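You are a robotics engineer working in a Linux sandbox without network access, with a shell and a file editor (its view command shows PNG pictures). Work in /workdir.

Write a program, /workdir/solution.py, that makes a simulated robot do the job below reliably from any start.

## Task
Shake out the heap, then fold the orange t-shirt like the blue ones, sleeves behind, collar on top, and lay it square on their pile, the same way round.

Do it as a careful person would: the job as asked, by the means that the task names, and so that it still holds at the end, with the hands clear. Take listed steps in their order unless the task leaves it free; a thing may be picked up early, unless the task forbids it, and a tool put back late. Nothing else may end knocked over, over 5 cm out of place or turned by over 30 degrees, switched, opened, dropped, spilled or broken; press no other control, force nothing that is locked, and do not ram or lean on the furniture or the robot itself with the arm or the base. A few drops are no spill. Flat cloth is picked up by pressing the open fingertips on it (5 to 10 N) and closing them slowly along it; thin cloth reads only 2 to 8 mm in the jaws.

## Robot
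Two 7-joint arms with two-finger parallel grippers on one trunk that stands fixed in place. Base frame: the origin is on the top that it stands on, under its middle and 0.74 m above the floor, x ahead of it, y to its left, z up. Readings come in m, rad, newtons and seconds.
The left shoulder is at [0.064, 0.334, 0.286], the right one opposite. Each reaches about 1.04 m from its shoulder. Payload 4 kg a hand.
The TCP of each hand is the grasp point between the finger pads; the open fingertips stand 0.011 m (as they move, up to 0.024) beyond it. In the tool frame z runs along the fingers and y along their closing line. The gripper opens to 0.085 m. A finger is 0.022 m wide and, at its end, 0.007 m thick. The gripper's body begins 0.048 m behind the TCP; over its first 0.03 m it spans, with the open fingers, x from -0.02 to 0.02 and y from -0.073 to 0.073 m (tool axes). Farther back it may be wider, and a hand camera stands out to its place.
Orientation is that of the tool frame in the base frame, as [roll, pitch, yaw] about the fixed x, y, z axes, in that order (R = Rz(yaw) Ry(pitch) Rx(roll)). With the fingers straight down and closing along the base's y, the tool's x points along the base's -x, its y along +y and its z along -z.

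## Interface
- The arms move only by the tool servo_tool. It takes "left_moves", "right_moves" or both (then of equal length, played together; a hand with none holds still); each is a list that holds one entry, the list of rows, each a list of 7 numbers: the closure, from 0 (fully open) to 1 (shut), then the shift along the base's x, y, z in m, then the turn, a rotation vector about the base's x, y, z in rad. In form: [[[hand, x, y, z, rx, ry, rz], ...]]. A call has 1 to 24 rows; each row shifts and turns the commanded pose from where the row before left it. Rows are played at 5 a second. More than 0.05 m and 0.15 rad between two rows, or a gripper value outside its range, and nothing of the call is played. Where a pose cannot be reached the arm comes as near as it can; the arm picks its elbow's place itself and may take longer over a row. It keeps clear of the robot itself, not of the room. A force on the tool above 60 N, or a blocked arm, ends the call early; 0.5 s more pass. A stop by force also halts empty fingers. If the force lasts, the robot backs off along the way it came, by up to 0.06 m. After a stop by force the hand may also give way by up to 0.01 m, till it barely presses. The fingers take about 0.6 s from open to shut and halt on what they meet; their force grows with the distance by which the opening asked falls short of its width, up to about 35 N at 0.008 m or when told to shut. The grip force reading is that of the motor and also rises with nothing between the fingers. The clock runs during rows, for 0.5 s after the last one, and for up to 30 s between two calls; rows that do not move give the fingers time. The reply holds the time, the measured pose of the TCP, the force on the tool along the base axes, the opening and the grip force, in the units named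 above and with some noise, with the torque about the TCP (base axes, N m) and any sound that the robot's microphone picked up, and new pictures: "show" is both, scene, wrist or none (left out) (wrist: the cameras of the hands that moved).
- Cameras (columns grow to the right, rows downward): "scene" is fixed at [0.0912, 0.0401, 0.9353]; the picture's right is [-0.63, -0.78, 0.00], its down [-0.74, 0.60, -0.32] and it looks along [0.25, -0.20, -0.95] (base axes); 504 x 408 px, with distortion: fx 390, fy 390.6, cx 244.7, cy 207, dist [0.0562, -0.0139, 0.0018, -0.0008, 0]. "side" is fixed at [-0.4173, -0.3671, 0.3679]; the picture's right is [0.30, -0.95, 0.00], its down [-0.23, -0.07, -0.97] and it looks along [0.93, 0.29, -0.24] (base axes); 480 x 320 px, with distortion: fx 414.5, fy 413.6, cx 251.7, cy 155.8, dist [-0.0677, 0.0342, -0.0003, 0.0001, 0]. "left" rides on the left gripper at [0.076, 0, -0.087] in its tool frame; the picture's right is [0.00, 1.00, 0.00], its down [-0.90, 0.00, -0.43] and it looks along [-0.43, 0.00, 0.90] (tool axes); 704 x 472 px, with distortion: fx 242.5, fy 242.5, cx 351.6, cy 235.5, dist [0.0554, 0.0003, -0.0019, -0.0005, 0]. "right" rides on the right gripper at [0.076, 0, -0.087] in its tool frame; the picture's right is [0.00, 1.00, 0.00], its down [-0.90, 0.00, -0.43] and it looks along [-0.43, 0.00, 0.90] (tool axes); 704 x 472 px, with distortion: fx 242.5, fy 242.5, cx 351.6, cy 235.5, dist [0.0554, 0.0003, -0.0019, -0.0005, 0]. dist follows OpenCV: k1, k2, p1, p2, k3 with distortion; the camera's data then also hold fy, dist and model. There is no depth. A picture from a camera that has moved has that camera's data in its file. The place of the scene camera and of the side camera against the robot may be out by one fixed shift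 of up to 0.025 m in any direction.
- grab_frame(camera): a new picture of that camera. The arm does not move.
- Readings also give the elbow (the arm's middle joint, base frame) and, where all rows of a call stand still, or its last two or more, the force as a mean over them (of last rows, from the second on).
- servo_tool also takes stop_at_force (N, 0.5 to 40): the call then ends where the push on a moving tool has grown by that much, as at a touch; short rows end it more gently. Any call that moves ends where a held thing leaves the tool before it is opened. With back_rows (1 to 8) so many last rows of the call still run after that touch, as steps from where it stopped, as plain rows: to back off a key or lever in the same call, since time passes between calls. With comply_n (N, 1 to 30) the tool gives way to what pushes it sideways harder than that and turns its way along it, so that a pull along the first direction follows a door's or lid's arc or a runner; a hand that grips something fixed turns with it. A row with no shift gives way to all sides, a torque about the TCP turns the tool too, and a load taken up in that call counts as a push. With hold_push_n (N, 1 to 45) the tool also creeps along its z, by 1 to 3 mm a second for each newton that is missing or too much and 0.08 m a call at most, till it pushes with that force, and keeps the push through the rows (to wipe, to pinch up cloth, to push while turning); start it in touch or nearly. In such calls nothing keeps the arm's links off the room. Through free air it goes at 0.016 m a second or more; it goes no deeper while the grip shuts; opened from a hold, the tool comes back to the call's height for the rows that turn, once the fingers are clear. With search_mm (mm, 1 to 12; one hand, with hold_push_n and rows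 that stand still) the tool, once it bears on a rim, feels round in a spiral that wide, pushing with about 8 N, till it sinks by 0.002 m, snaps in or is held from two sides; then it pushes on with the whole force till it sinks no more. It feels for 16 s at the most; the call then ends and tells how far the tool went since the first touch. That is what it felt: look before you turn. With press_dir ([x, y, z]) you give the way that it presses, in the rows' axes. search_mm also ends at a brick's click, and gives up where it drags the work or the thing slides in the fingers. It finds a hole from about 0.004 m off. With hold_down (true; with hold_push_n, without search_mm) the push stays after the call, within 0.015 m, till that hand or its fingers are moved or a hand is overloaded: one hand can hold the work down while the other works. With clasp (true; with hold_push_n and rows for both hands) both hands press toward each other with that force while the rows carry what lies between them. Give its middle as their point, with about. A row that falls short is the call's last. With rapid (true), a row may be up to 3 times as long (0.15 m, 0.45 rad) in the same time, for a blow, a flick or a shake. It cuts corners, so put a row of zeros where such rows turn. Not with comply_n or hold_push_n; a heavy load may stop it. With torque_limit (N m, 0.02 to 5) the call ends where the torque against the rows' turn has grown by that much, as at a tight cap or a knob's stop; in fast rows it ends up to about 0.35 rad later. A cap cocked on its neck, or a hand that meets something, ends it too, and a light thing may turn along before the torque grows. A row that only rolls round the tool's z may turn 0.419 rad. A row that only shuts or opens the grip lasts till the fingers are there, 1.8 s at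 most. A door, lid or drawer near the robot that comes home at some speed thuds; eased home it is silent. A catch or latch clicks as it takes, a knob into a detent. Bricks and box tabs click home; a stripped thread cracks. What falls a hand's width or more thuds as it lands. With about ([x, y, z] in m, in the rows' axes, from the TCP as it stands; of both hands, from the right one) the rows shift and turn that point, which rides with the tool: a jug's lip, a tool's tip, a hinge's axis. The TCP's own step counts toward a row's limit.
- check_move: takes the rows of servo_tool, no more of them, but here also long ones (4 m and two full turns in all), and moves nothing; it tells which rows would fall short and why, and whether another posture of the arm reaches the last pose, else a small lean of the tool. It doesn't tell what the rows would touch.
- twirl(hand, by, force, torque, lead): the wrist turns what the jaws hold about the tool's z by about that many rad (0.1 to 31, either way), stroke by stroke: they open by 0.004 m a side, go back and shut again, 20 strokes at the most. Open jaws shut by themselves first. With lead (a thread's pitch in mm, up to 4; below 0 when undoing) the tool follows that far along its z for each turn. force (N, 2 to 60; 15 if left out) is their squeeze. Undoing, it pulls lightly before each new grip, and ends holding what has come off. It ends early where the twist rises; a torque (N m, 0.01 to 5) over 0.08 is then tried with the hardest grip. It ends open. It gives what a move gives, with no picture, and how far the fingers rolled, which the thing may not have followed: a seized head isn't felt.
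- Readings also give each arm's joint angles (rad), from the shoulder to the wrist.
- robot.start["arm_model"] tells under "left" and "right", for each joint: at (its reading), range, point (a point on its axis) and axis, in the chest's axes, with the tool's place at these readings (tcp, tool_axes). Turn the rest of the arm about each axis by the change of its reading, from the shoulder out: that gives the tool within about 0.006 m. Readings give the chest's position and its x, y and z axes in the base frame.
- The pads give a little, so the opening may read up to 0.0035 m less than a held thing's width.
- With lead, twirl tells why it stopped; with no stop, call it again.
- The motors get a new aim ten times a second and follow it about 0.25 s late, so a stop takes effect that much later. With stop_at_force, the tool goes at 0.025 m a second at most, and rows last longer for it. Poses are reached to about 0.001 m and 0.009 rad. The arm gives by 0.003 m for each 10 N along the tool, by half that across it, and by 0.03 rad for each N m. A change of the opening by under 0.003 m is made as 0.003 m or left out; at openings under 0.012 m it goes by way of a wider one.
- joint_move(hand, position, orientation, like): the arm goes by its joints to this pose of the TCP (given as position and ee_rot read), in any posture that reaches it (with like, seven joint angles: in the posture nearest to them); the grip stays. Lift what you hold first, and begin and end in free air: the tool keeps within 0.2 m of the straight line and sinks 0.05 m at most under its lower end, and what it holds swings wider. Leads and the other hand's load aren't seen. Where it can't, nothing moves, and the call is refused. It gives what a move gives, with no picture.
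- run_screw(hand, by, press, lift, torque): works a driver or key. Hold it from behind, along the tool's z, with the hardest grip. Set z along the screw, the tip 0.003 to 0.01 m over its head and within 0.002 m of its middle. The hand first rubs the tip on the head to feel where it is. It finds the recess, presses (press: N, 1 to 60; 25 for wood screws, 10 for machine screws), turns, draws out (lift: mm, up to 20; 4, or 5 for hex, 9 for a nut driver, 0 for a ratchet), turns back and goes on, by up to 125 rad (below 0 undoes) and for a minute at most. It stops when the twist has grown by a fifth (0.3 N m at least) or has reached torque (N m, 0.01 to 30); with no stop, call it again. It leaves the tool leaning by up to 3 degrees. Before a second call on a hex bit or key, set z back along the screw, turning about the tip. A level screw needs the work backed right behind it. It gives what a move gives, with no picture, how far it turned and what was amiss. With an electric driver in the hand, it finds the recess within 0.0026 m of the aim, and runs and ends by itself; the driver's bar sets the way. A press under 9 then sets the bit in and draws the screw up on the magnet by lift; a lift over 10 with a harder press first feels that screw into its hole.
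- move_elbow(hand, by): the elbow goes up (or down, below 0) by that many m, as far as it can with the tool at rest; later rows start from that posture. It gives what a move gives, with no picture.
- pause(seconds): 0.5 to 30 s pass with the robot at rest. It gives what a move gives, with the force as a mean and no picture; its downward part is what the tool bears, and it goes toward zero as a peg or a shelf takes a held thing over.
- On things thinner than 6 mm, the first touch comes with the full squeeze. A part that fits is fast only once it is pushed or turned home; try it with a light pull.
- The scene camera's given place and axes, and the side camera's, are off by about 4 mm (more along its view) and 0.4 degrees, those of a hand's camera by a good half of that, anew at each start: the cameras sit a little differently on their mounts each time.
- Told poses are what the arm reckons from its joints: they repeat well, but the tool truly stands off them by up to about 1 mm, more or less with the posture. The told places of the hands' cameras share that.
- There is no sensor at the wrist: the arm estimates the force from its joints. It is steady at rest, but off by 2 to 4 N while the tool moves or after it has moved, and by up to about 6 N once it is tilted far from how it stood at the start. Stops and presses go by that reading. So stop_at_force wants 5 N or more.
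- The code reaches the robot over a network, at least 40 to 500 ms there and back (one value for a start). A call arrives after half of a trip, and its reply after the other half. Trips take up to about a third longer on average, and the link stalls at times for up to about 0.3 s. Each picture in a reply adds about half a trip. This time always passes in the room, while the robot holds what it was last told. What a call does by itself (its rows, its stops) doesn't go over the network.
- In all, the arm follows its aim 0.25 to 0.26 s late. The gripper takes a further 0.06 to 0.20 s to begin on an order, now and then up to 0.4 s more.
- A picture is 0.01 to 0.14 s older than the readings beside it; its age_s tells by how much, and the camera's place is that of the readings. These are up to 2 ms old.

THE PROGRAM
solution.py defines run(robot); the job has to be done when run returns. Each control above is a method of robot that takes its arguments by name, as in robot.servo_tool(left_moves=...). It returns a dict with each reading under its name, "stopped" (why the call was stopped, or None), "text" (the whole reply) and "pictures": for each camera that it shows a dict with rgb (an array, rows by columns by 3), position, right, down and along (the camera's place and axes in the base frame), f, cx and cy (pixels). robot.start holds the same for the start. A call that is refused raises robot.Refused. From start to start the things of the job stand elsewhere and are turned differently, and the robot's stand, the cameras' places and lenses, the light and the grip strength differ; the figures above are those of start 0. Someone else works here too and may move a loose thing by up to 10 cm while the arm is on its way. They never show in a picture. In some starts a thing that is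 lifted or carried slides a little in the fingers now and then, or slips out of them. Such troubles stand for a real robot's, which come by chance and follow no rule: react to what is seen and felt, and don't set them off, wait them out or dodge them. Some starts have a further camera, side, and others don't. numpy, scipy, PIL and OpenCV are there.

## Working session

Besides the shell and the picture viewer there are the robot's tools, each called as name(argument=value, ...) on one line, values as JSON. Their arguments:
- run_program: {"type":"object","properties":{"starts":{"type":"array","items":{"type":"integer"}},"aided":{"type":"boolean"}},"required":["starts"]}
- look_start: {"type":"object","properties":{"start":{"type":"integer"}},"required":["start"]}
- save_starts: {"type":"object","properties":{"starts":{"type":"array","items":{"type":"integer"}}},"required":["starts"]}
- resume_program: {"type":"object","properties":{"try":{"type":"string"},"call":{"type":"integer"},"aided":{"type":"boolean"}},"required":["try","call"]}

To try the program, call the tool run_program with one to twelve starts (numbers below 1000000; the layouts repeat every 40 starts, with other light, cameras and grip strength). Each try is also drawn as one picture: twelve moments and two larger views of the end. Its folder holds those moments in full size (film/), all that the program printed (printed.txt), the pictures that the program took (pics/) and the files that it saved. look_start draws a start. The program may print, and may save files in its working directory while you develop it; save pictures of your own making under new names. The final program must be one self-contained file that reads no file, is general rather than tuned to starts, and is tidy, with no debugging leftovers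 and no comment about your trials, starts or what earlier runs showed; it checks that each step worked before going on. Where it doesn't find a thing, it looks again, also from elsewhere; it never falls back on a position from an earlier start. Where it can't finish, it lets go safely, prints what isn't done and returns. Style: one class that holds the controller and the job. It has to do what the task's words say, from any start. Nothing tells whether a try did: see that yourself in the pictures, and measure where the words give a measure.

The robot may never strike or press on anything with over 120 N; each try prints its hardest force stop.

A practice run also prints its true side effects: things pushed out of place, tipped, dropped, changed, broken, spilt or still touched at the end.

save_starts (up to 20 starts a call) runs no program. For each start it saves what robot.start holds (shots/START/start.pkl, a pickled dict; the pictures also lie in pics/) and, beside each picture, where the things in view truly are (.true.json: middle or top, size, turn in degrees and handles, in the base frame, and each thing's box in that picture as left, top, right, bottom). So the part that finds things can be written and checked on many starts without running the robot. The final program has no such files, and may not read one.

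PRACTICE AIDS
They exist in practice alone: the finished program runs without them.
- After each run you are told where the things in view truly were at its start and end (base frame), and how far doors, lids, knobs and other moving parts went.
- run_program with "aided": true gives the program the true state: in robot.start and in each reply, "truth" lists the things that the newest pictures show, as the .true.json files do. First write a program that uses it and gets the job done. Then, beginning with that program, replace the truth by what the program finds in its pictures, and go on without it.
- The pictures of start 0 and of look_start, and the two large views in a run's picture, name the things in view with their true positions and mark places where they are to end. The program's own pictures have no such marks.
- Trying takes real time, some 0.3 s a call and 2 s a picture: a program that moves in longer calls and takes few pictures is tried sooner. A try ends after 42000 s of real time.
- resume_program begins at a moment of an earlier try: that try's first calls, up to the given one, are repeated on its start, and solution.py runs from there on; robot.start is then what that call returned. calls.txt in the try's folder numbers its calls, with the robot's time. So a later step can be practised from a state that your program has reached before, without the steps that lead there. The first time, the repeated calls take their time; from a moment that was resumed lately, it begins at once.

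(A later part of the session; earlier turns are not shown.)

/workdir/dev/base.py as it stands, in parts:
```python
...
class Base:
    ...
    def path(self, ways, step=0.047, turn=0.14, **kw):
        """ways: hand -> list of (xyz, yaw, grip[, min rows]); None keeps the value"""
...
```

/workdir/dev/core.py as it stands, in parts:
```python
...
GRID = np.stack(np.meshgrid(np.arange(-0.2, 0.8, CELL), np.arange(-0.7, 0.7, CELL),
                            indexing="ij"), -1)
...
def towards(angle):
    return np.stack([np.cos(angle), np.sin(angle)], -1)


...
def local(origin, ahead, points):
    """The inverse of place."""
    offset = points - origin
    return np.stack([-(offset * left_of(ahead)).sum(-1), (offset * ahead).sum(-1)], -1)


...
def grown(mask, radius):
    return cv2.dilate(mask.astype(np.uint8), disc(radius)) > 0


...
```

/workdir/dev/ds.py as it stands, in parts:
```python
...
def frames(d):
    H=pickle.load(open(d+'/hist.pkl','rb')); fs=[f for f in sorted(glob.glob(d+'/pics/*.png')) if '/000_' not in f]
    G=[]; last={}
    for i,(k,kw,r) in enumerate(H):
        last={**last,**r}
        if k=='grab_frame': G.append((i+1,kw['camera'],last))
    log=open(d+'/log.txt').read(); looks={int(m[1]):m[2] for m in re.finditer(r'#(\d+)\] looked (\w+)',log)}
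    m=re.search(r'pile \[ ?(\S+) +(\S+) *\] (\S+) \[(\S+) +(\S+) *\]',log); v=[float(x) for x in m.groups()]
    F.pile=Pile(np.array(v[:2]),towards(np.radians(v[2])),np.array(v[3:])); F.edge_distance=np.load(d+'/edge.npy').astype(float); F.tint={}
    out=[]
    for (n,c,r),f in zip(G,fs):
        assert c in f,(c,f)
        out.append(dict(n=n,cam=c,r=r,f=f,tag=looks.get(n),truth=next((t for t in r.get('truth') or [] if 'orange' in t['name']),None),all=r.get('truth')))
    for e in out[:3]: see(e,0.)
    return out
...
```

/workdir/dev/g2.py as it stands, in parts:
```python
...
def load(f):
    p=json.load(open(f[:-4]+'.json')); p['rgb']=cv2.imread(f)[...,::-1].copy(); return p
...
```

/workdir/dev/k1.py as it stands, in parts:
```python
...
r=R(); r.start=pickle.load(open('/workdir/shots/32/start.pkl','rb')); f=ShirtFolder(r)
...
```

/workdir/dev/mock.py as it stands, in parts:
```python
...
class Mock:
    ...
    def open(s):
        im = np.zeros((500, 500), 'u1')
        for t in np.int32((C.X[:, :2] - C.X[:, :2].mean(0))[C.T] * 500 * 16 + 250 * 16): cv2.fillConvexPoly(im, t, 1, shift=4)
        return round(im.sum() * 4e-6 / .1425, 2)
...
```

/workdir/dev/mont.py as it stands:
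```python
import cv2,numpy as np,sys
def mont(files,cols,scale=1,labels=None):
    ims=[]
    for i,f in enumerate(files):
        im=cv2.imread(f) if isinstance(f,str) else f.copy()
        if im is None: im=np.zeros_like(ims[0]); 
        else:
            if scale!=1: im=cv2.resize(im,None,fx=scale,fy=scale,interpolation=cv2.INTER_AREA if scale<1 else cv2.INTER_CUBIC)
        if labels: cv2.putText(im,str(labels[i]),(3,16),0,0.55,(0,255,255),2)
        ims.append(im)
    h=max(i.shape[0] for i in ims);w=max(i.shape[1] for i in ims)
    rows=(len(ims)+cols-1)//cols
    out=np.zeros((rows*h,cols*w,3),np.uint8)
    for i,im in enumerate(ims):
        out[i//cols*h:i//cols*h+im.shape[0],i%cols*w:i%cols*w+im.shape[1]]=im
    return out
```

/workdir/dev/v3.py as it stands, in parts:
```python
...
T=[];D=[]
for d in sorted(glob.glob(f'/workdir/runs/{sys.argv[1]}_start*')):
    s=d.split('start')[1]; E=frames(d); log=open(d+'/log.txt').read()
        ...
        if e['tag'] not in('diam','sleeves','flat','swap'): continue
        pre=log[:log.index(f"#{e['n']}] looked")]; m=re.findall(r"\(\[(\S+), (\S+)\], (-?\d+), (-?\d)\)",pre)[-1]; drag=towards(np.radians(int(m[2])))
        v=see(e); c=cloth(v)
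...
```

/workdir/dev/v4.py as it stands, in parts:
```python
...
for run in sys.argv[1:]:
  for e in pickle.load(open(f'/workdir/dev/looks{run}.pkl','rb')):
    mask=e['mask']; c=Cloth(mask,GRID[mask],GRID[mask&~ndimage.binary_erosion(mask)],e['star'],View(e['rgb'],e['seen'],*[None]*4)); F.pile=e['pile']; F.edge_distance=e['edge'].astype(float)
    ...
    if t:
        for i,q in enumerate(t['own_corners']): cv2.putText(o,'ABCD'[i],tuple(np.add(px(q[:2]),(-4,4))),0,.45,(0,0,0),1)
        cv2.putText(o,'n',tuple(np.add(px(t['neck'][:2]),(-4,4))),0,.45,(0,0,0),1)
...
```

```bash
cd /workdir; python3 - <<'E'
import sys; sys.path.insert(0,'dev')
from mont import *
d='runs/008_start512/'; T=[]
for f in ('m16_side','m19_slift','m20_sover','m21_smid','m22_sdown','m23_end'):
    im=cv2.imread(d+f+'.png')
    if f=='m16_side': im=im[60:380,200:680]
    if f=='m23_end': im=cv2.resize(im[90:303,70:390],(480,320),interpolation=cv2.INTER_CUBIC)
    T.append(cv2.resize(im,(600,400)))
cv2.imwrite('v/a.png',mont(T,3,1))
E
sed -n 186,200p dev/e4.py | cut -c1-300
```

```text
        if v.startswith("UL"):
            K, L = self.ends(Q, 1, .035, .03, .05); half = np.linalg.norm(self.pos("left") - self.pos("right")) / 2 + .003; X = {"left": half, "right": -half}; d = 1 if self.far else -1
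            turn = wrap(ang(self.G(1, 0, 0) - self.G(0, 0, 0)) - ang(self.pos("left") - self.pos("right")))
            self.go({h: [W(self.pos(h) + [0, 0, .03], n=2), W(self.P(K[h][0], .2, .28), n=7), W(self.P(K[h][0], .1, .48), n=5)] for h in HANDS}); self.film("lift")
            self.go({h: [W(self.G(X[h], d * .13, .48), self.yaw(h) + turn, n=10), W(n=2)] for h in HANDS}); self.film("over")
            way = ((.12, .44), (0, .34), (-.11, .24), (-.09, .21), (0, .16), (.05, .11), (.07, .088)) if v == "UL.a" else ((.13, .44), (0, .33), (-.13, .23), (-.09, .17), (0, .11), (.07, .09))
            self.go({h: [W(self.G(X[h], d * y, z), n=3) for y, z in way[:3]] for h in HANDS}); self.film("mid")
            self.go({h: [W(self.G(X[h], d * y, z), n=3) for y, z in way[3:]] for h in HANDS}); self.film("down"); self.release(away=self.py * d * .015, w=.04)
        if v.startswith("FU"):
            lo, hi = self.xs(Q, .2); K = self.across((lo + .02, .2), (hi - .02, .2)); out = {h: self.ex * np.sign(q[0] - (lo + hi) / 2) for h, q in K.items()}
            self.pinch({h: (self.P(*q, 0), ang(out[h])) for h, q in K.items()}, .05, True, .15, {h: -o for h, o in out.items()}); d = 1 if self.far else -1
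            self.onto({h: o * .15 for h, o in out.items()}, .22, d * .10, d)
        self.look(self.pc, "end", "left")
        if MOCK: self.robot.film.append(self.robot.topview(self.pc))
    def slide(self, K, lift):
```

View /workdir/v/a.png

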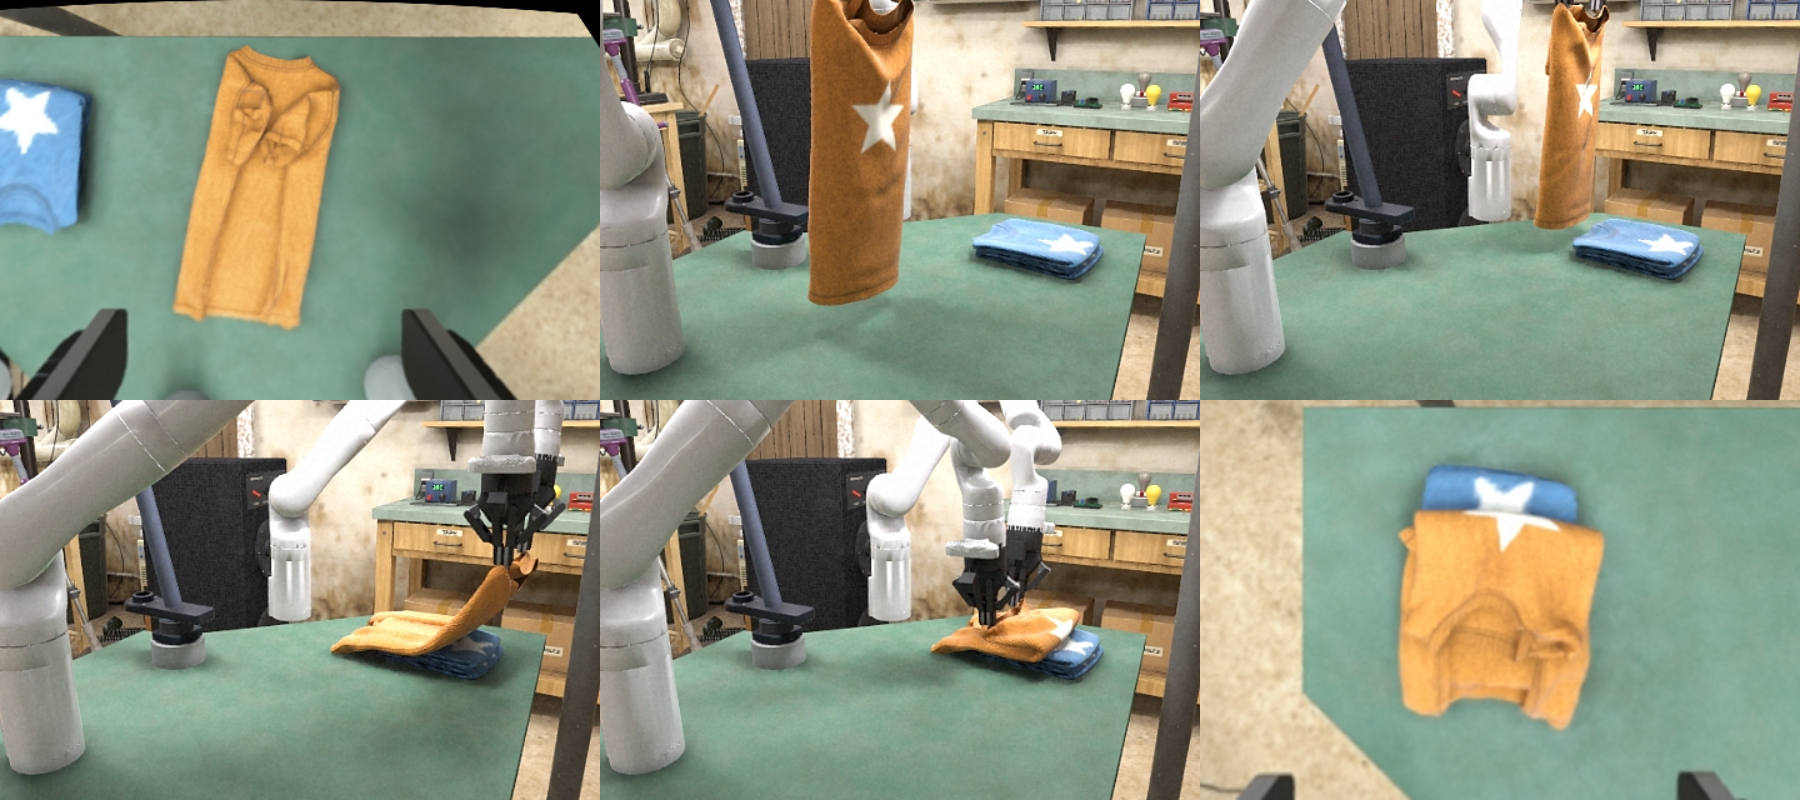

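```bash
cd /workdir; python3 - <<'E'
import sys,glob,re; sys.path.insert(0,'dev')
from mont import *
T=[]
fs=[sorted(glob.glob(d+'/m*_side.png'))[-1] for d in sorted(glob.glob('runs/008_*')) if len(glob.glob(d+'/m*_side.png'))>=2]+sorted(glob.glob('runs/009_start34/m*_flat.png')+glob.glob('runs/009_start34/m*_side.png')+glob.glob('runs/009_start2/m*_side.png'))
N=260
for f in fs:
    im=cv2.imread(f); a=im.astype(int); m=((a[...,2]>1.9*a[...,0])&(a[...,2]>110)).astype('u1'); m=cv2.morphologyEx(m,cv2.MORPH_OPEN,np.ones((5,5)))
    n,l,st,c=cv2.connectedComponentsWithStats(m); k=1+np.argmax(st[1:,4]); x,y=st[k,:2]+st[k,2:4]//2
    im=cv2.copyMakeBorder(im,N,N,N,N,0)[y+N//2:y+N//2+N,x+N//2:x+N//2+N].copy()
    g=im.astype('f4'); im=np.clip(g+1.2*(g-cv2.GaussianBlur(g,(0,0),4)),0,255).astype('u1')
    im=cv2.resize(im,None,fx=1.5,fy=1.5,interpolation=cv2.INTER_CUBIC); cv2.putText(im,f[5:-4],(3,20),0,.6,(0,255,255),2); T.append(im)
cv2.imwrite('v/a.png',mont(T,5,1))
E
grep -h "  flat" runs/009_*/log.txt
```

```text
   flat [0.17  0.226] -69.8 0.0 -0.192 0.184
   flat [0.192 0.224] -64.9 0.0 -0.199 0.199
   flat [0.184 0.22 ] -64.7 0.0 -0.179 0.194
   flat [0.075 0.07 ] -13.0 1.0 -0.195 0.191
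   flat [0.173 0.16 ] -82.0 0.99 -0.19 0.193
   flat [ 0.117 -0.029] -20.0 1.0 -0.2 0.199
   flat [ 0.161 -0.211] 57.1 0.98 -0.203 0.196
```

View /workdir/v/a.png

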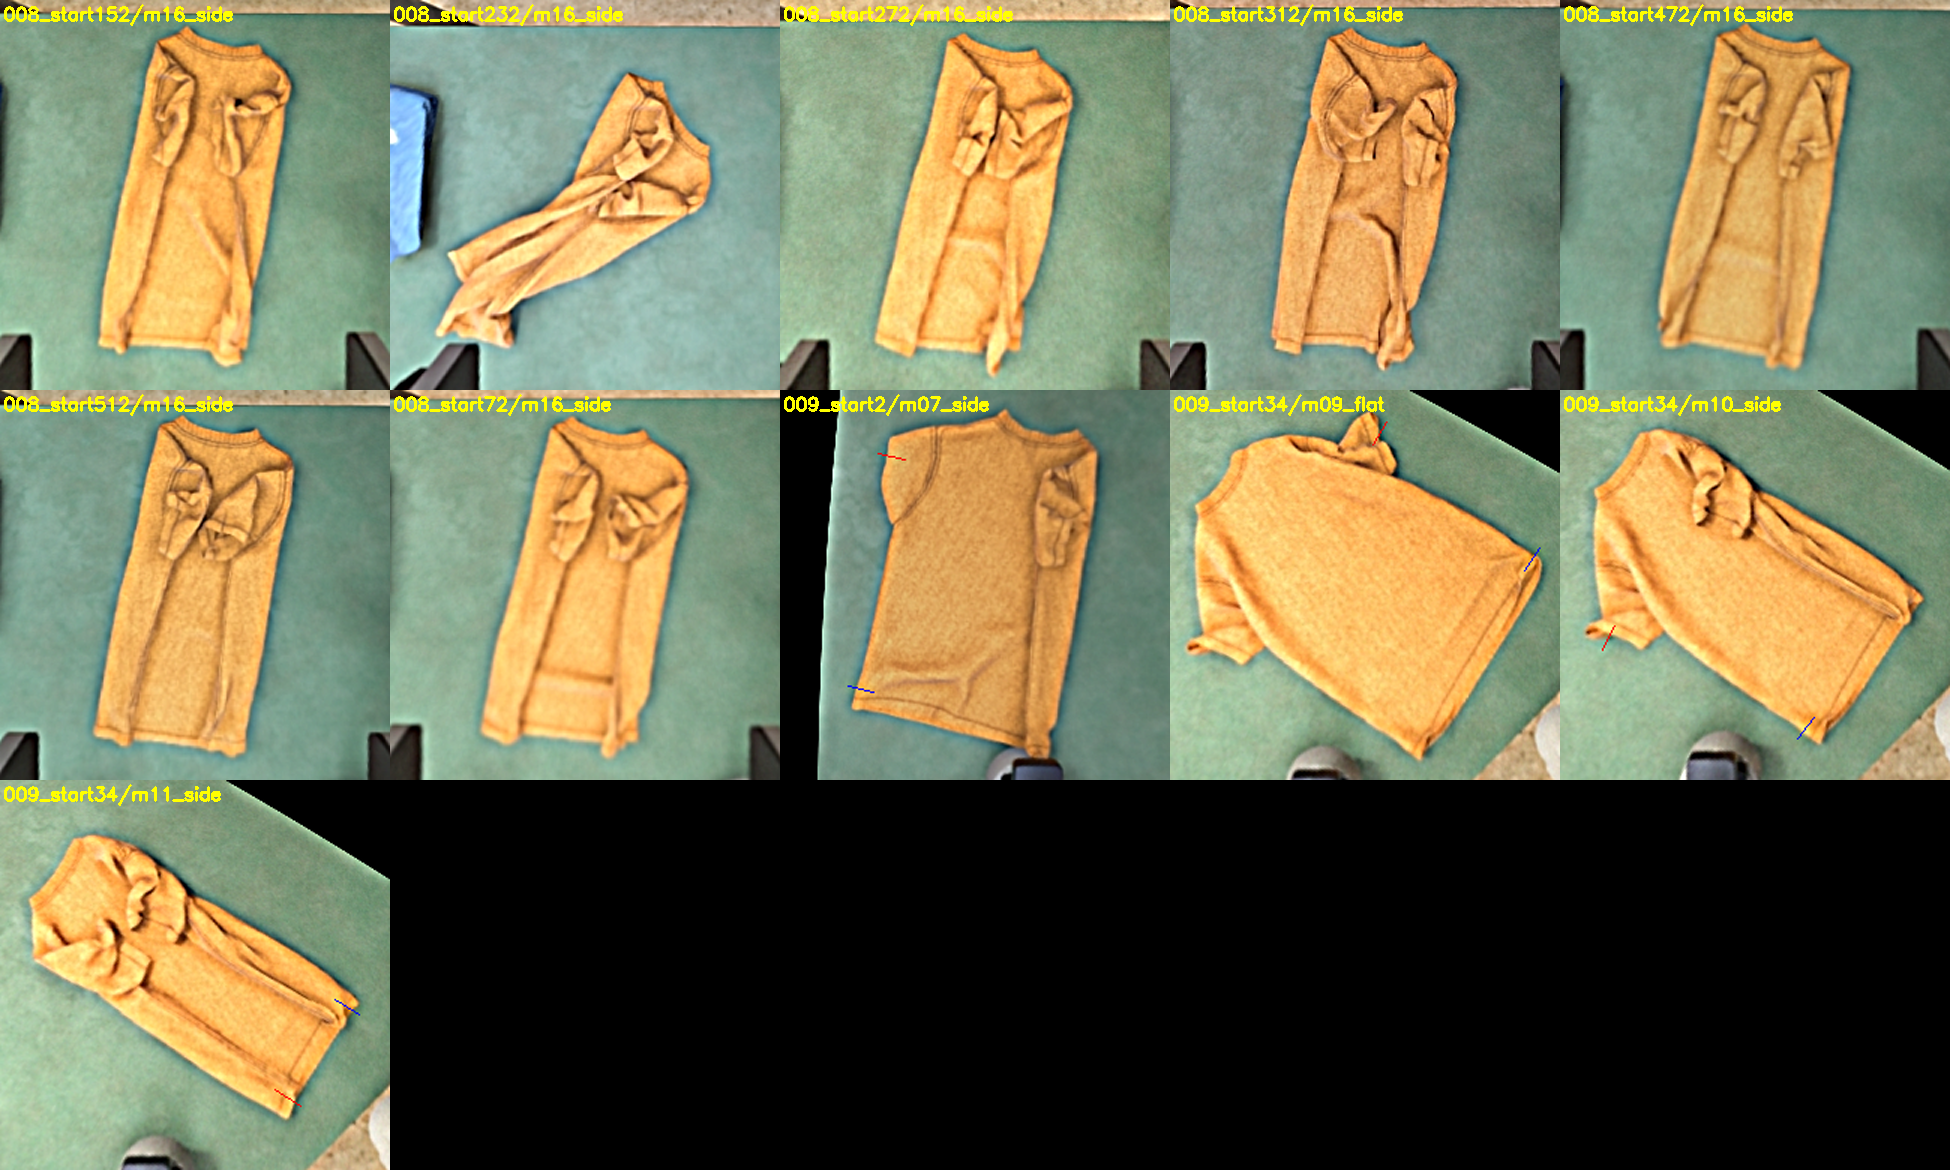

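```bash
cd /workdir/dev; cat > h4.py <<'E'
from ds import *
for run in sys.argv[1:]:
  for e in pickle.load(open(f'/workdir/dev/looks{run}.pkl','rb')):
    log=open(f"/workdir/runs/{run}_start{e['s']}/log.txt").read(); pre=log[:log.index(f"#{e['n']}] looked")]
    m=re.findall(r"plan (\S+) .*\(\[(\S+), (\S+)\], (-?\d+), (-?\d)\)",pre)[-1]; end=np.array([float(m[1]),float(m[2])]); t=e['truth']
    P=local(end,e['drag'],np.array(t['own_corners']+[t['neck']])[:,:2]); Q=local(end,e['drag'],GRID[e['mask']])
    rgb=e['rgb'].astype('f4'); sh=np.log(cv2.GaussianBlur(rgb,(3,3),0)+8); w=sh[...,0]-sh[...,2]; inner=~grown(~e['mask'],.008); med=np.median(w[inner])
    A,B,N=np.array(t['own_corners'][0][:2]),np.array(t['own_corners'][1][:2]),np.array(t['neck'][:2]); u,v=B-A,N-A
    print(e['s'],e['tag'],'cost',m[0],'end',end,m[3],P.round(2).tolist(),'box',Q.min(0).round(2),Q.max(0).round(2),'sliver',[int((inner&(w<k*med)).sum()) for k in(.5,.65,.8)],'up' if u[0]*v[1]-u[1]*v[0]>0 else 'down')
E
OMP_NUM_THREADS=1 python3 h4.py 009 | sort -k2,2 -s | cut -c1-230
```

```text
0 diam cost 0.7 end [ 0.2  -0.25] -105 [[0.2, -0.1], [0.16, -0.05], [-0.19, -0.04], [-0.13, -0.15], [-0.18, -0.03]] box [-0.25 -0.17] [0.23 0.07] sliver [388, 459, 568] up
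1 diam cost 0.8 end [ 0.26 -0.2 ] -90 [[-0.16, -0.29], [0.15, -0.28], [0.25, 0.01], [-0.24, -0.0], [0.0, -0.08]] box [-0.26 -0.29] [0.25 0.02] sliver [0, 0, 23] up
13 diam cost 0.5 end [ 0.22 -0.28] -120 [[0.09, -0.13], [0.23, 0.02], [0.23, 0.02], [-0.21, 0.01], [0.03, -0.08]] box [-0.22 -0.13] [0.27 0.06] sliver [0, 0, 83] up
2 diam cost 0.4 end [0.5 0. ] 0 [[-0.05, -0.17], [-0.26, 0.01], [-0.12, -0.29], [0.24, 0.01], [0.12, -0.2]] box [-0.26 -0.3 ] [0.25 0.02] sliver [1147, 1246, 1380] down
2 diam cost 0.4 end [0.5 0. ] 0 [[0.03, -0.18], [0.24, 0.0], [0.1, -0.3], [-0.25, 0.02], [-0.14, -0.2]] box [-0.26 -0.31] [0.25 0.03] sliver [0, 0, 4] up
20 diam cost 1.6 end [ 0.33 -0.03] 52 [[0.22, 0.0], [0.1, -0.18], [-0.23, -0.17], [-0.04, -0.14], [-0.22, 0.03]] box [-0.26 -0.21] [0.25 0.09] sliver [10, 10, 54] down
20 diam cost 5.2 end [ 0.33 -0.03] 52 [[0.13, -0.27], [-0.17, -0.28], [-0.27, -0.01], [0.21, -0.01], [-0.03, -0.1]] box [-0.27 -0.29] [0.25 0.09] sliver [5, 5, 203] down
29 diam cost 6.4 end [0.3  0.02] 59 [[0.17, -0.22], [0.06, -0.19], [-0.21, -0.21], [-0.04, -0.2], [-0.23, -0.2]] box [-0.31 -0.27] [ 0.18 -0.13] sliver [0, 0, 213] up
3 diam cost 2.3 end [ 0.33 -0.01] 52 [[0.02, -0.18], [0.21, -0.0], [0.1, -0.26], [-0.23, -0.05], [-0.15, -0.19]] box [-0.27 -0.26] [0.23 0.02] sliver [0, 0, 389] up
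3 diam cost 2.3 end [ 0.33 -0.01] 52 [[-0.25, -0.01], [-0.02, -0.16], [0.25, 0.0], [-0.16, -0.21], [0.09, -0.19]] box [-0.27 -0.22] [0.24 0.03] sliver [0, 0, 18] up
32 diam cost 1.3 end [ 0.22 -0.28] -135 [[0.19, -0.0], [0.19, 0.05], [-0.08, -0.12], [-0.06, -0.17], [-0.22, 0.0]] box [-0.23 -0.18] [0.2  0.09] sliver [1052, 1151, 1508] up
32 diam cost 0.2 end [ 0.22 -0.28] -135 [[0.23, 0.04], [0.16, -0.14], [-0.14, -0.13], [0.0, -0.15], [-0.19, 0.02]] box [-0.2  -0.16] [0.27 0.06] sliver [490, 543, 790] down
34 diam cost 0.2 end [ 0.22 -0.28] -127 [[0.23, 0.01], [0.1, -0.17], [-0.08, 0.05], [0.05, -0.01], [-0.2, 0.01]] box [-0.25 -0.17] [0.25 0.06] sliver [0, 0, 4] down
34 diam cost 0.2 end [ 0.22 -0.28] -127 [[-0.02, -0.16], [-0.24, 0.02], [-0.1, -0.24], [0.24, -0.0], [0.14, -0.15]] box [-0.24 -0.24] [0.26 0.05] sliver [24, 36, 70] down
6 diam cost 1.4 end [ 0.12 -0.28] -142 [[0.24, -0.06], [0.04, -0.19], [-0.26, -0.04], [0.2, -0.01], [-0.04, 0.02]] box [-0.24 -0.2 ] [0.25 0.04] sliver [0, 0, 12] down
6 diam cost 1.2 end [ 0.12 -0.28] -142 [[-0.16, -0.28], [0.15, -0.28], [0.24, -0.03], [-0.25, -0.03], [-0.01, -0.09]] box [-0.24 -0.29] [0.24 0.02] sliver [0, 0, 616] up
1 flat cost 2.7 end [0.18 0.18] 112 [[0.17, 0.08], [-0.0, -0.06], [-0.13, -0.19], [0.15, -0.2], [-0.01, -0.3]] box [-0.18 -0.32] [0.19 0.1 ] sliver [1120, 1250, 1440] up
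1 flat cost 4.8 end [0.18 0.18] 112 [[-0.15, -0.01], [0.07, -0.01], [0.16, -0.18], [-0.1, -0.31], [0.12, -0.28]] box [-0.17 -0.31] [0.24 0.04] sliver [0, 0, 271] down
1 flat cost 2.7 end [0.18 0.18] 112 [[-0.15, -0.03], [0.07, -0.04], [0.13, -0.18], [-0.07, -0.31], [0.14, -0.26]] box [-0.17 -0.31] [0.21 0.04] sliver [0, 0, 177] down
1 flat cost 2.7 end [0.18 0.18] 112 [[-0.13, -0.03], [0.06, -0.07], [0.11, -0.19], [-0.08, -0.32], [0.13, -0.27]] box [-0.17 -0.32] [0.2  0.03] sliver [0, 0, 311] down
2 flat cost 1.3 end [ 0.14 -0.01] 172 [[-0.06, 0.09], [0.23, 0.07], [0.18, -0.26], [-0.09, -0.22], [0.04, -0.33]] box [-0.1  -0.35] [0.24 0.09] sliver [0, 0, 161] down
2 flat cost 1.4 end [ 0.22 -0.19] -127 [[-0.16, 0.01], [0.13, 0.03], [0.16, -0.27], [-0.15, -0.29], [0.01, -0.4]] box [-0.19 -0.41] [0.2  0.04] sliver [0, 0, 127] down
32 flat cost 2.0 end [ 0.15 -0.03] 157 [[0.14, 0.04], [-0.18, 0.02], [-0.15, -0.29], [0.17, -0.27], [0.01, -0.39]] box [-0.2  -0.41] [0.2  0.04] sliver [1140, 1261, 1402] up
32 flat cost 15.4 end [0.23 0.12] 90 [[-0.14, 0.02], [0.17, 0.0], [0.15, -0.34], [-0.11, -0.32], [-0.0, -0.41]] box [-0.17 -0.41] [0.18 0.04] sliver [0, 0, 31] down
34 flat cost 2.4 end [ 0.2  -0.19] -120 [[-0.14, 0.02], [0.17, 0.02], [0.2, -0.3], [-0.18, -0.26], [-0.01, -0.39]] box [-0.19 -0.4 ] [0.21 0.04] sliver [0, 0, 1059] down
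1 sleeves cost 1.1 end [0.25 0.18] 90 [[-0.13, -0.29], [0.19, -0.29], [0.27, 0.02], [-0.2, -0.01], [0.04, -0.08]] box [-0.21 -0.3 ] [0.28 0.03] sliver [14, 33, 140] up
2 sleeves cost 0.2 end [ 0.39 -0.01] 52 [[0.17, -0.3], [-0.14, -0.3], [-0.23, -0.0], [0.23, 0.0], [0.01, -0.09]] box [-0.23 -0.32] [0.25 0.02] sliver [0, 0, 34] down
2 sleeves cost 0.4 end [ 0.25 -0.24] -105 [[0.18, -0.26], [-0.12, -0.3], [-0.22, 0.01], [0.26, 0.02], [0.02, -0.01]] box [-0.24 -0.3 ] [0.26 0.06] sliver [0, 0, 19] down
20 sleeves cost 18.2 end [ 0.34 -0.03] 52 [[0.18, -0.22], [0.15, -0.05], [-0.14, -0.0], [0.09, -0.31], [-0.09, -0.16]] box [-0.14 -0.33] [0.22 0.02] sliver [1043, 1148, 1284] up
20 sleeves cost 1.9 end [ 0.34 -0.03] 52 [[0.16, -0.3], [-0.16, -0.28], [-0.25, 0.01], [0.22, 0.01], [-0.02, -0.09]] box [-0.25 -0.3 ] [0.24 0.07] sliver [17, 23, 37] down
3 sleeves cost 6.2 end [0.2  0.21] 97 [[0.14, -0.28], [-0.14, -0.27], [-0.15, -0.2], [0.24, -0.23], [0.08, -0.11]] box [-0.16 -0.32] [ 0.25 -0.1 ] sliver [0, 0, 0] down
3 sleeves cost 6.8 end [ 0.34 -0.01] 52 [[0.2, -0.26], [-0.07, -0.13], [-0.13, -0.05], [0.25, 0.02], [0.07, -0.07]] box [-0.14 -0.26] [0.23 0.07] sliver [0, 0, 6] down
32 sleeves cost 0.9 end [ 0.39 -0.01] 52 [[-0.18, -0.3], [0.12, -0.29], [0.23, -0.01], [-0.22, 0.0], [0.01, -0.12]] box [-0.24 -0.3 ] [0.24 0.01] sliver [0, 0, 0] up
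34 sleeves cost 0.5 end [0.34 0.04] 59 [[-0.16, -0.29], [0.15, -0.3], [0.23, 0.01], [-0.23, -0.0], [-0.02, -0.05]] box [-0.24 -0.3 ] [0.24 0.03] sliver [1084, 1220, 2259] up
6 sleeves cost 2.1 end [ 0.23 -0.19] -90 [[-0.17, -0.27], [0.13, -0.29], [0.24, -0.01], [-0.25, -0.01], [-0.01, -0.08]] box [-0.26 -0.29] [0.24 0.02] sliver [0, 0, 558] up
```

```bash
cd /workdir/dev; cat > h5.py <<'E'
from ds import *
for d in sorted(glob.glob(f'/workdir/runs/{sys.argv[1]}_start*')):
    H=pickle.load(open(d+'/hist.pkl','rb')); log=open(d+'/log.txt').read()
    B=[[t for t in r.get('truth') or [] if 'blue' in t['name']] for k,kw,r in H]; B=[b for b in B if len(b)==2]
    if not B: continue
    out=[]
    for m in list(re.finditer(r'pile \[ ?(\S+) +(\S+) *\] (\S+) \[(\S+) +(\S+) *\]',log))[:3]:
        v=[float(x) for x in m.groups()]; c=np.array(v[:2]); u=towards(np.radians(v[2]))
        out.append([(np.round(local(c,u,np.array(t['centre'][:2]))*1000).astype(int).tolist(), round((t['yaw']-v[2]+45)%90-45)) for t in B[0]]+[v[3:]])
    print(d.split('start')[1],out,'moved',np.round(np.subtract(B[-1][0]['centre'],B[0][0]['centre']),3),B[-1][0]['yaw']-B[0][0]['yaw'])
E
python3 h5.py 009; sed -n '/def plan_lay/,$p' k1.py | head -5; cat k1.py | head -50; cat k1.sh
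```

```text
0 [[([-3, 4], 0), ([9, 4], -3), [0.19, 0.222]]] moved [0. 0. 0.] 0.0
1 [[([-5, -1], -2), ([-1, 0], -4), [0.187, 0.215]]] moved [ 0.001 -0.005  0.   ] 5.0
12 [[([0, 4], 0), ([5, 4], -3), [0.186, 0.223]]] moved [0. 0. 0.] 0.0
13 [[([-1, 5], -1), ([4, 5], -4), [0.185, 0.222]]] moved [0. 0. 0.] 0.0
2 [[([-2, 3], 1), ([7, 2], -2), [0.186, 0.22]]] moved [0. 0. 0.] 0.0
20 [[([-4, 2], -1), ([-1, 4], -4), [0.186, 0.222]]] moved [0. 0. 0.] 0.0
29 [[([0, 2], 0), ([2, 4], -3), [0.187, 0.224]]] moved [0. 0. 0.] 0.0
3 [[([-8, 3], -1), ([0, 0], -3), [0.189, 0.221]]] moved [0.004 0.011 0.   ] 4.0
32 [[([-1, 4], 0), ([13, 3], -3), [0.185, 0.22]], [([0, 4], 0), ([14, 3], -3), [0.184, 0.221]], [([0, 4], 0), ([14, 3], -3), [0.184, 0.221]]] moved [0. 0. 0.] 0.0
34 [[([8, 6], -2), ([12, 1], -4), [0.174, 0.21]], [([2, 2], -3), ([6, -3], -5), [0.175, 0.213]]] moved [0. 0. 0.] 0.0
39 [[([-5, 4], -1), ([-1, 5], -3), [0.189, 0.223]]] moved [0. 0. 0.] 0.0
6 [[([0, 7], 0), ([5, 7], -3), [0.184, 0.221]]] moved [0.001 0.    0.   ] 0.0
"""nominal plans on all layouts"""
import sys,time,pickle; sys.path.insert(0,'/workdir/dev')
from core import *; from mont import mont
LAY = pickle.load(open('/workdir/dev/lay.pkl', 'rb')); LAY[25]['pile'] = np.array([.35, .32]); LAY[25]['yaw'] = 93
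class R: pass
r=R(); r.start=pickle.load(open('/workdir/shots/32/start.pkl','rb')); f=ShirtFolder(r)
def px(p): i=(np.asarray(p)-GRID[0,0])/CELL; return np.int32(np.stack([699-i[...,1],499-i[...,0]],-1))
def setup(k):
    L=LAY[k]; e=float(np.nanmedian(L['edge'][:2])); r2=2**.5
    if L['straight']: poly=np.array([(e,.6),(e,-.6),(e-.24,-.6),(e-.62,-.22),(-.15,-.22),(-.15,.22),(e-.62,.22),(e-.24,.6)])
    else:
        uv=lambda u,v:((u+v)/r2,(v-u)/r2); poly=np.array([uv(e,.58),uv(e,-.62),(-.24,-.55),(-.24,.1),(-.05,.29),(.58*r2-.29,.29)])
    m=np.zeros(GRID.shape[:2],'u1'); cv2.fillPoly(m,[np.int32((poly-GRID[0,0])[:,::-1]/CELL)],1); top=hull(m>0)
    f.edge_distance=CELL*(ndimage.distance_transform_edt(top)-ndimage.distance_transform_edt(~top))
    f.pile=Pile(np.array(L['pile']),towards(np.radians(L['yaw']+90)),np.array([.193,.233])); f.places.clear(); f.at={h:f.parked(h) for h in HANDS}
    im=np.zeros(top.shape+(3,),'u1'); im[top]=(90,130,90); im[f.pile_distance(GRID)<0]=(200,130,60); im[UPRIGHT_DISTANCE<.047]=200
    return im[::-1,::-1].copy()
def shirt(hem,ahead,P=OUTLINE):
    m=np.zeros(GRID.shape[:2],'u1'); cv2.fillPoly(m,[np.int32((place(hem,ahead,P)-GRID[0,0])[:,::-1]/CELL)],1); m=m>0
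    return Cloth(m,GRID[m],GRID[m&~ndimage.binary_erosion(m)],m&False,None)
class Done(Exception): pass
costs=[]
def pinch(cloth,plan): costs.append(plan); raise Done
f.pinch=pinch
def cost(fn,*a):
    try: fn(*a)
    except Done: pass
    p=costs[-1]; return f"{p.cost:5.1f}"+(f"({max(norm(g[LEAN]) for g in p.grasps.values()):.2f})" if p.spots else '(----)')
if __name__=='__main__':
  out=[]
  for k in map(int,sys.argv[1].split(',')):
    im=setup(k); t=time.time(); tx=f'{k:2d}'
    c,l=f.lay_places(BY_ONE_TIP,('left',))[0]; cv2.arrowedLine(im,px(l.end-.45*l.drag).tolist(),px(l.end).tolist(),(0,0,0),2); tx+=f' rope {c:4.1f}'
    sp=[Spot(l.end,heading(l.drag),False,.05),Spot(l.end-.42*l.drag,heading(-l.drag),False,.05)]; p=f.plan_lay(BY_THE_ENDS,sp); l=p.choice; tx+=f' ends {p.cost:5.1f}'
    cv2.polylines(im,[px(place(l.end,l.drag,[(-.22,0),(.22,0),(0,-.28)]))],True,(0,255,255),1)
    best=[]
    for s in (1,-1):
        for o in (1,-1):
            sp=[Spot(place(l.end,l.drag,(s*.2,-.03)),heading(place(0,l.drag,(s,0))),False,.06),Spot(place(l.end,l.drag,(-s*.1,-.26)),heading(place(0,l.drag,(-s*.6,-1))),False,.06)][::o]
            best.append(f.plan_lay(BY_THE_SLEEVES,sp))
    tx+=' sl '+' '.join(f'{p.cost:5.1f}' for p in best); tx+=' hem'
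    for p in best:
        if not p.spots: tx+='   ---'; continue
        l=p.choice; cv2.polylines(im,[px(place(l.end,l.drag,[(-.2,0),(.2,0),(.15,-.3),(-.15,-.3)]))],True,(255,0,255) if l.side>0 else (255,255,0),1)
        sp=[Spot(place(l.end,l.drag,(x*l.side,-.28)),heading(-l.drag),True,.036) for x in (-.135,.135)]; q=f.plan_lay(BY_THE_HEM,sp); tx+=f' {q.cost:5.1f}'
    l=q.choice if q.spots else f.lay_places(BY_THE_HEM,HANDS)[0][1]; fl=Flat(l.end+.026*l.drag,-l.drag,1); cv2.polylines(im,[px(place(fl.hem,fl.ahead,OUTLINE))],True,(0,140,255),2)
    tx+=f' th {np.degrees(heading(fl.ahead)):4.0f} side '+' '.join(cost(f.fold_side,shirt(fl.hem,fl.ahead),fl,s) for s in (1,-1))
    box=lambda y:[(-.096,y),(.096,y),(.096,.415),(-.096,.415)]
    tx+=' half '+cost(f.fold_hem,shirt(fl.hem,fl.ahead,box(0)),fl)+' stack '+cost(f.stack,shirt(fl.hem,fl.ahead,box(.185)),fl)
    print(tx,f'{time.time()-t:.0f}s',flush=True); cv2.putText(im,str(k),(150,90),0,1,(255,255,255),2); out.append(im[50:440,90:600])
cd /workdir; export OMP_NUM_THREADS=1; python3 dev/k1.py $1 a > /tmp/a.txt & python3 dev/k1.py $2 b > /tmp/b.txt; wait; cat /tmp/a.txt /tmp/b.txt; python3 -c "
import cv2,numpy as np
cv2.imwrite('v/a.png',np.vstack([cv2.imread('v/a.png'),cv2.imread('v/b.png')]))"
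```

```bash
cd /workdir/dev; python3 - <<'E'
import re,glob,pickle,numpy as np
for d in sorted(glob.glob('/workdir/runs/009_start*')):
    L=open(d+'/log.txt').read().split('\n'); plan=None; st=None
    for i,l in enumerate(L):
        if l.startswith('   plan'): plan=l
        if 'stretched' in l: st=re.search(r'stretched (\S+) -> (\S+)',l).groups()
        if 'looked diam' in l:
            P=np.array(eval(re.search(r'(\[\[.*?\]\])',plan)[1])); sh=[x for x in L[i:i+4] if 'shape' in x]
            print(d.split('start')[1],'rope %.3f'%(np.linalg.norm(P[0]-P[1])+.036),st,sh)
n=0
for d in sorted(glob.glob('/workdir/runs/00[4589]_start*')):
    try: H=pickle.load(open(d+'/hist.pkl','rb'))
    except Exception: continue
    n+=1; prev=None; busy=0
    for i,(k,kw,r) in enumerate(H):
        if 'left_grip_width' in r: busy=2 if any(r[h+'_grip_width']<.013 or r[h+'_position'][2]<.1 for h in('left','right')) else max(busy-1,-1)
        t={x['name']+str(round(x['centre'][2],2) if 'blue' in x['name'] else ''):np.array(x['centre'][:2]) for x in r.get('truth') or []}
        if prev and busy<0:
            for a in t:
                if a in prev and np.linalg.norm(t[a]-prev[a])>.012: print(d,i+1,k,a,(t[a]-prev[a]).round(3))
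        if t: prev={**(prev or {}),**t}
print(n,'runs')
E
```

```text
0 rope 0.420 ('0.384', '0.420') []
1 rope 0.486 ('0.447', '0.480') ['   shape 0.95 None [True, True, True, True]']
13 rope 0.447 ('0.413', '0.449') ['   shape 0.71 None [False, True, True, True]']
2 rope 0.502 ('0.464', '0.480') ['   shape 0.96 True [False, True, True, True]']
2 rope 0.508 ('0.468', '0.480') ['   shape 0.95 None [True, False, True, True]']
20 rope 0.481 ('0.446', '0.480') ['   shape 0.91 None [True, True, True, True]']
20 rope 0.489 ('0.450', '0.480') ['   shape 0.93 None [True, True, True, True]']
29 rope 0.464 ('0.414', '0.480') ['   shape 0.55 None [True, True, False, False]']
3 rope 0.481 ('0.441', '0.480') ['   shape 0.95 None [True, False, True, True]']
3 rope 0.482 ('0.440', '0.480') ['   shape 0.94 None [True, True, True, True]']
32 rope 0.417 ('0.377', '0.437') ['   shape 0.93 True [True, True, True, True]']
32 rope 0.462 ('0.427', '0.480') ['   shape 0.9 True [True, True, True, True]']
34 rope 0.437 ('0.401', '0.473') ['   shape 0.81 None [True, True, True, True]']
34 rope 0.485 ('0.448', '0.480') ['   shape 0.97 None [False, True, True, True]']
39 rope 0.413 ('0.377', '0.473') ['   shape 0.89 True [True, False, True, True]']
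6 rope 0.472 ('0.439', '0.480') ['   shape 0.74 None [True, True, True, True]']
6 rope 0.490 ('0.454', '0.478') ['   shape 0.95 None [True, True, True, True]']
/workdir/runs/009_start3 223 servo_tool line eyelet [0.039 0.039]
36 runs
```

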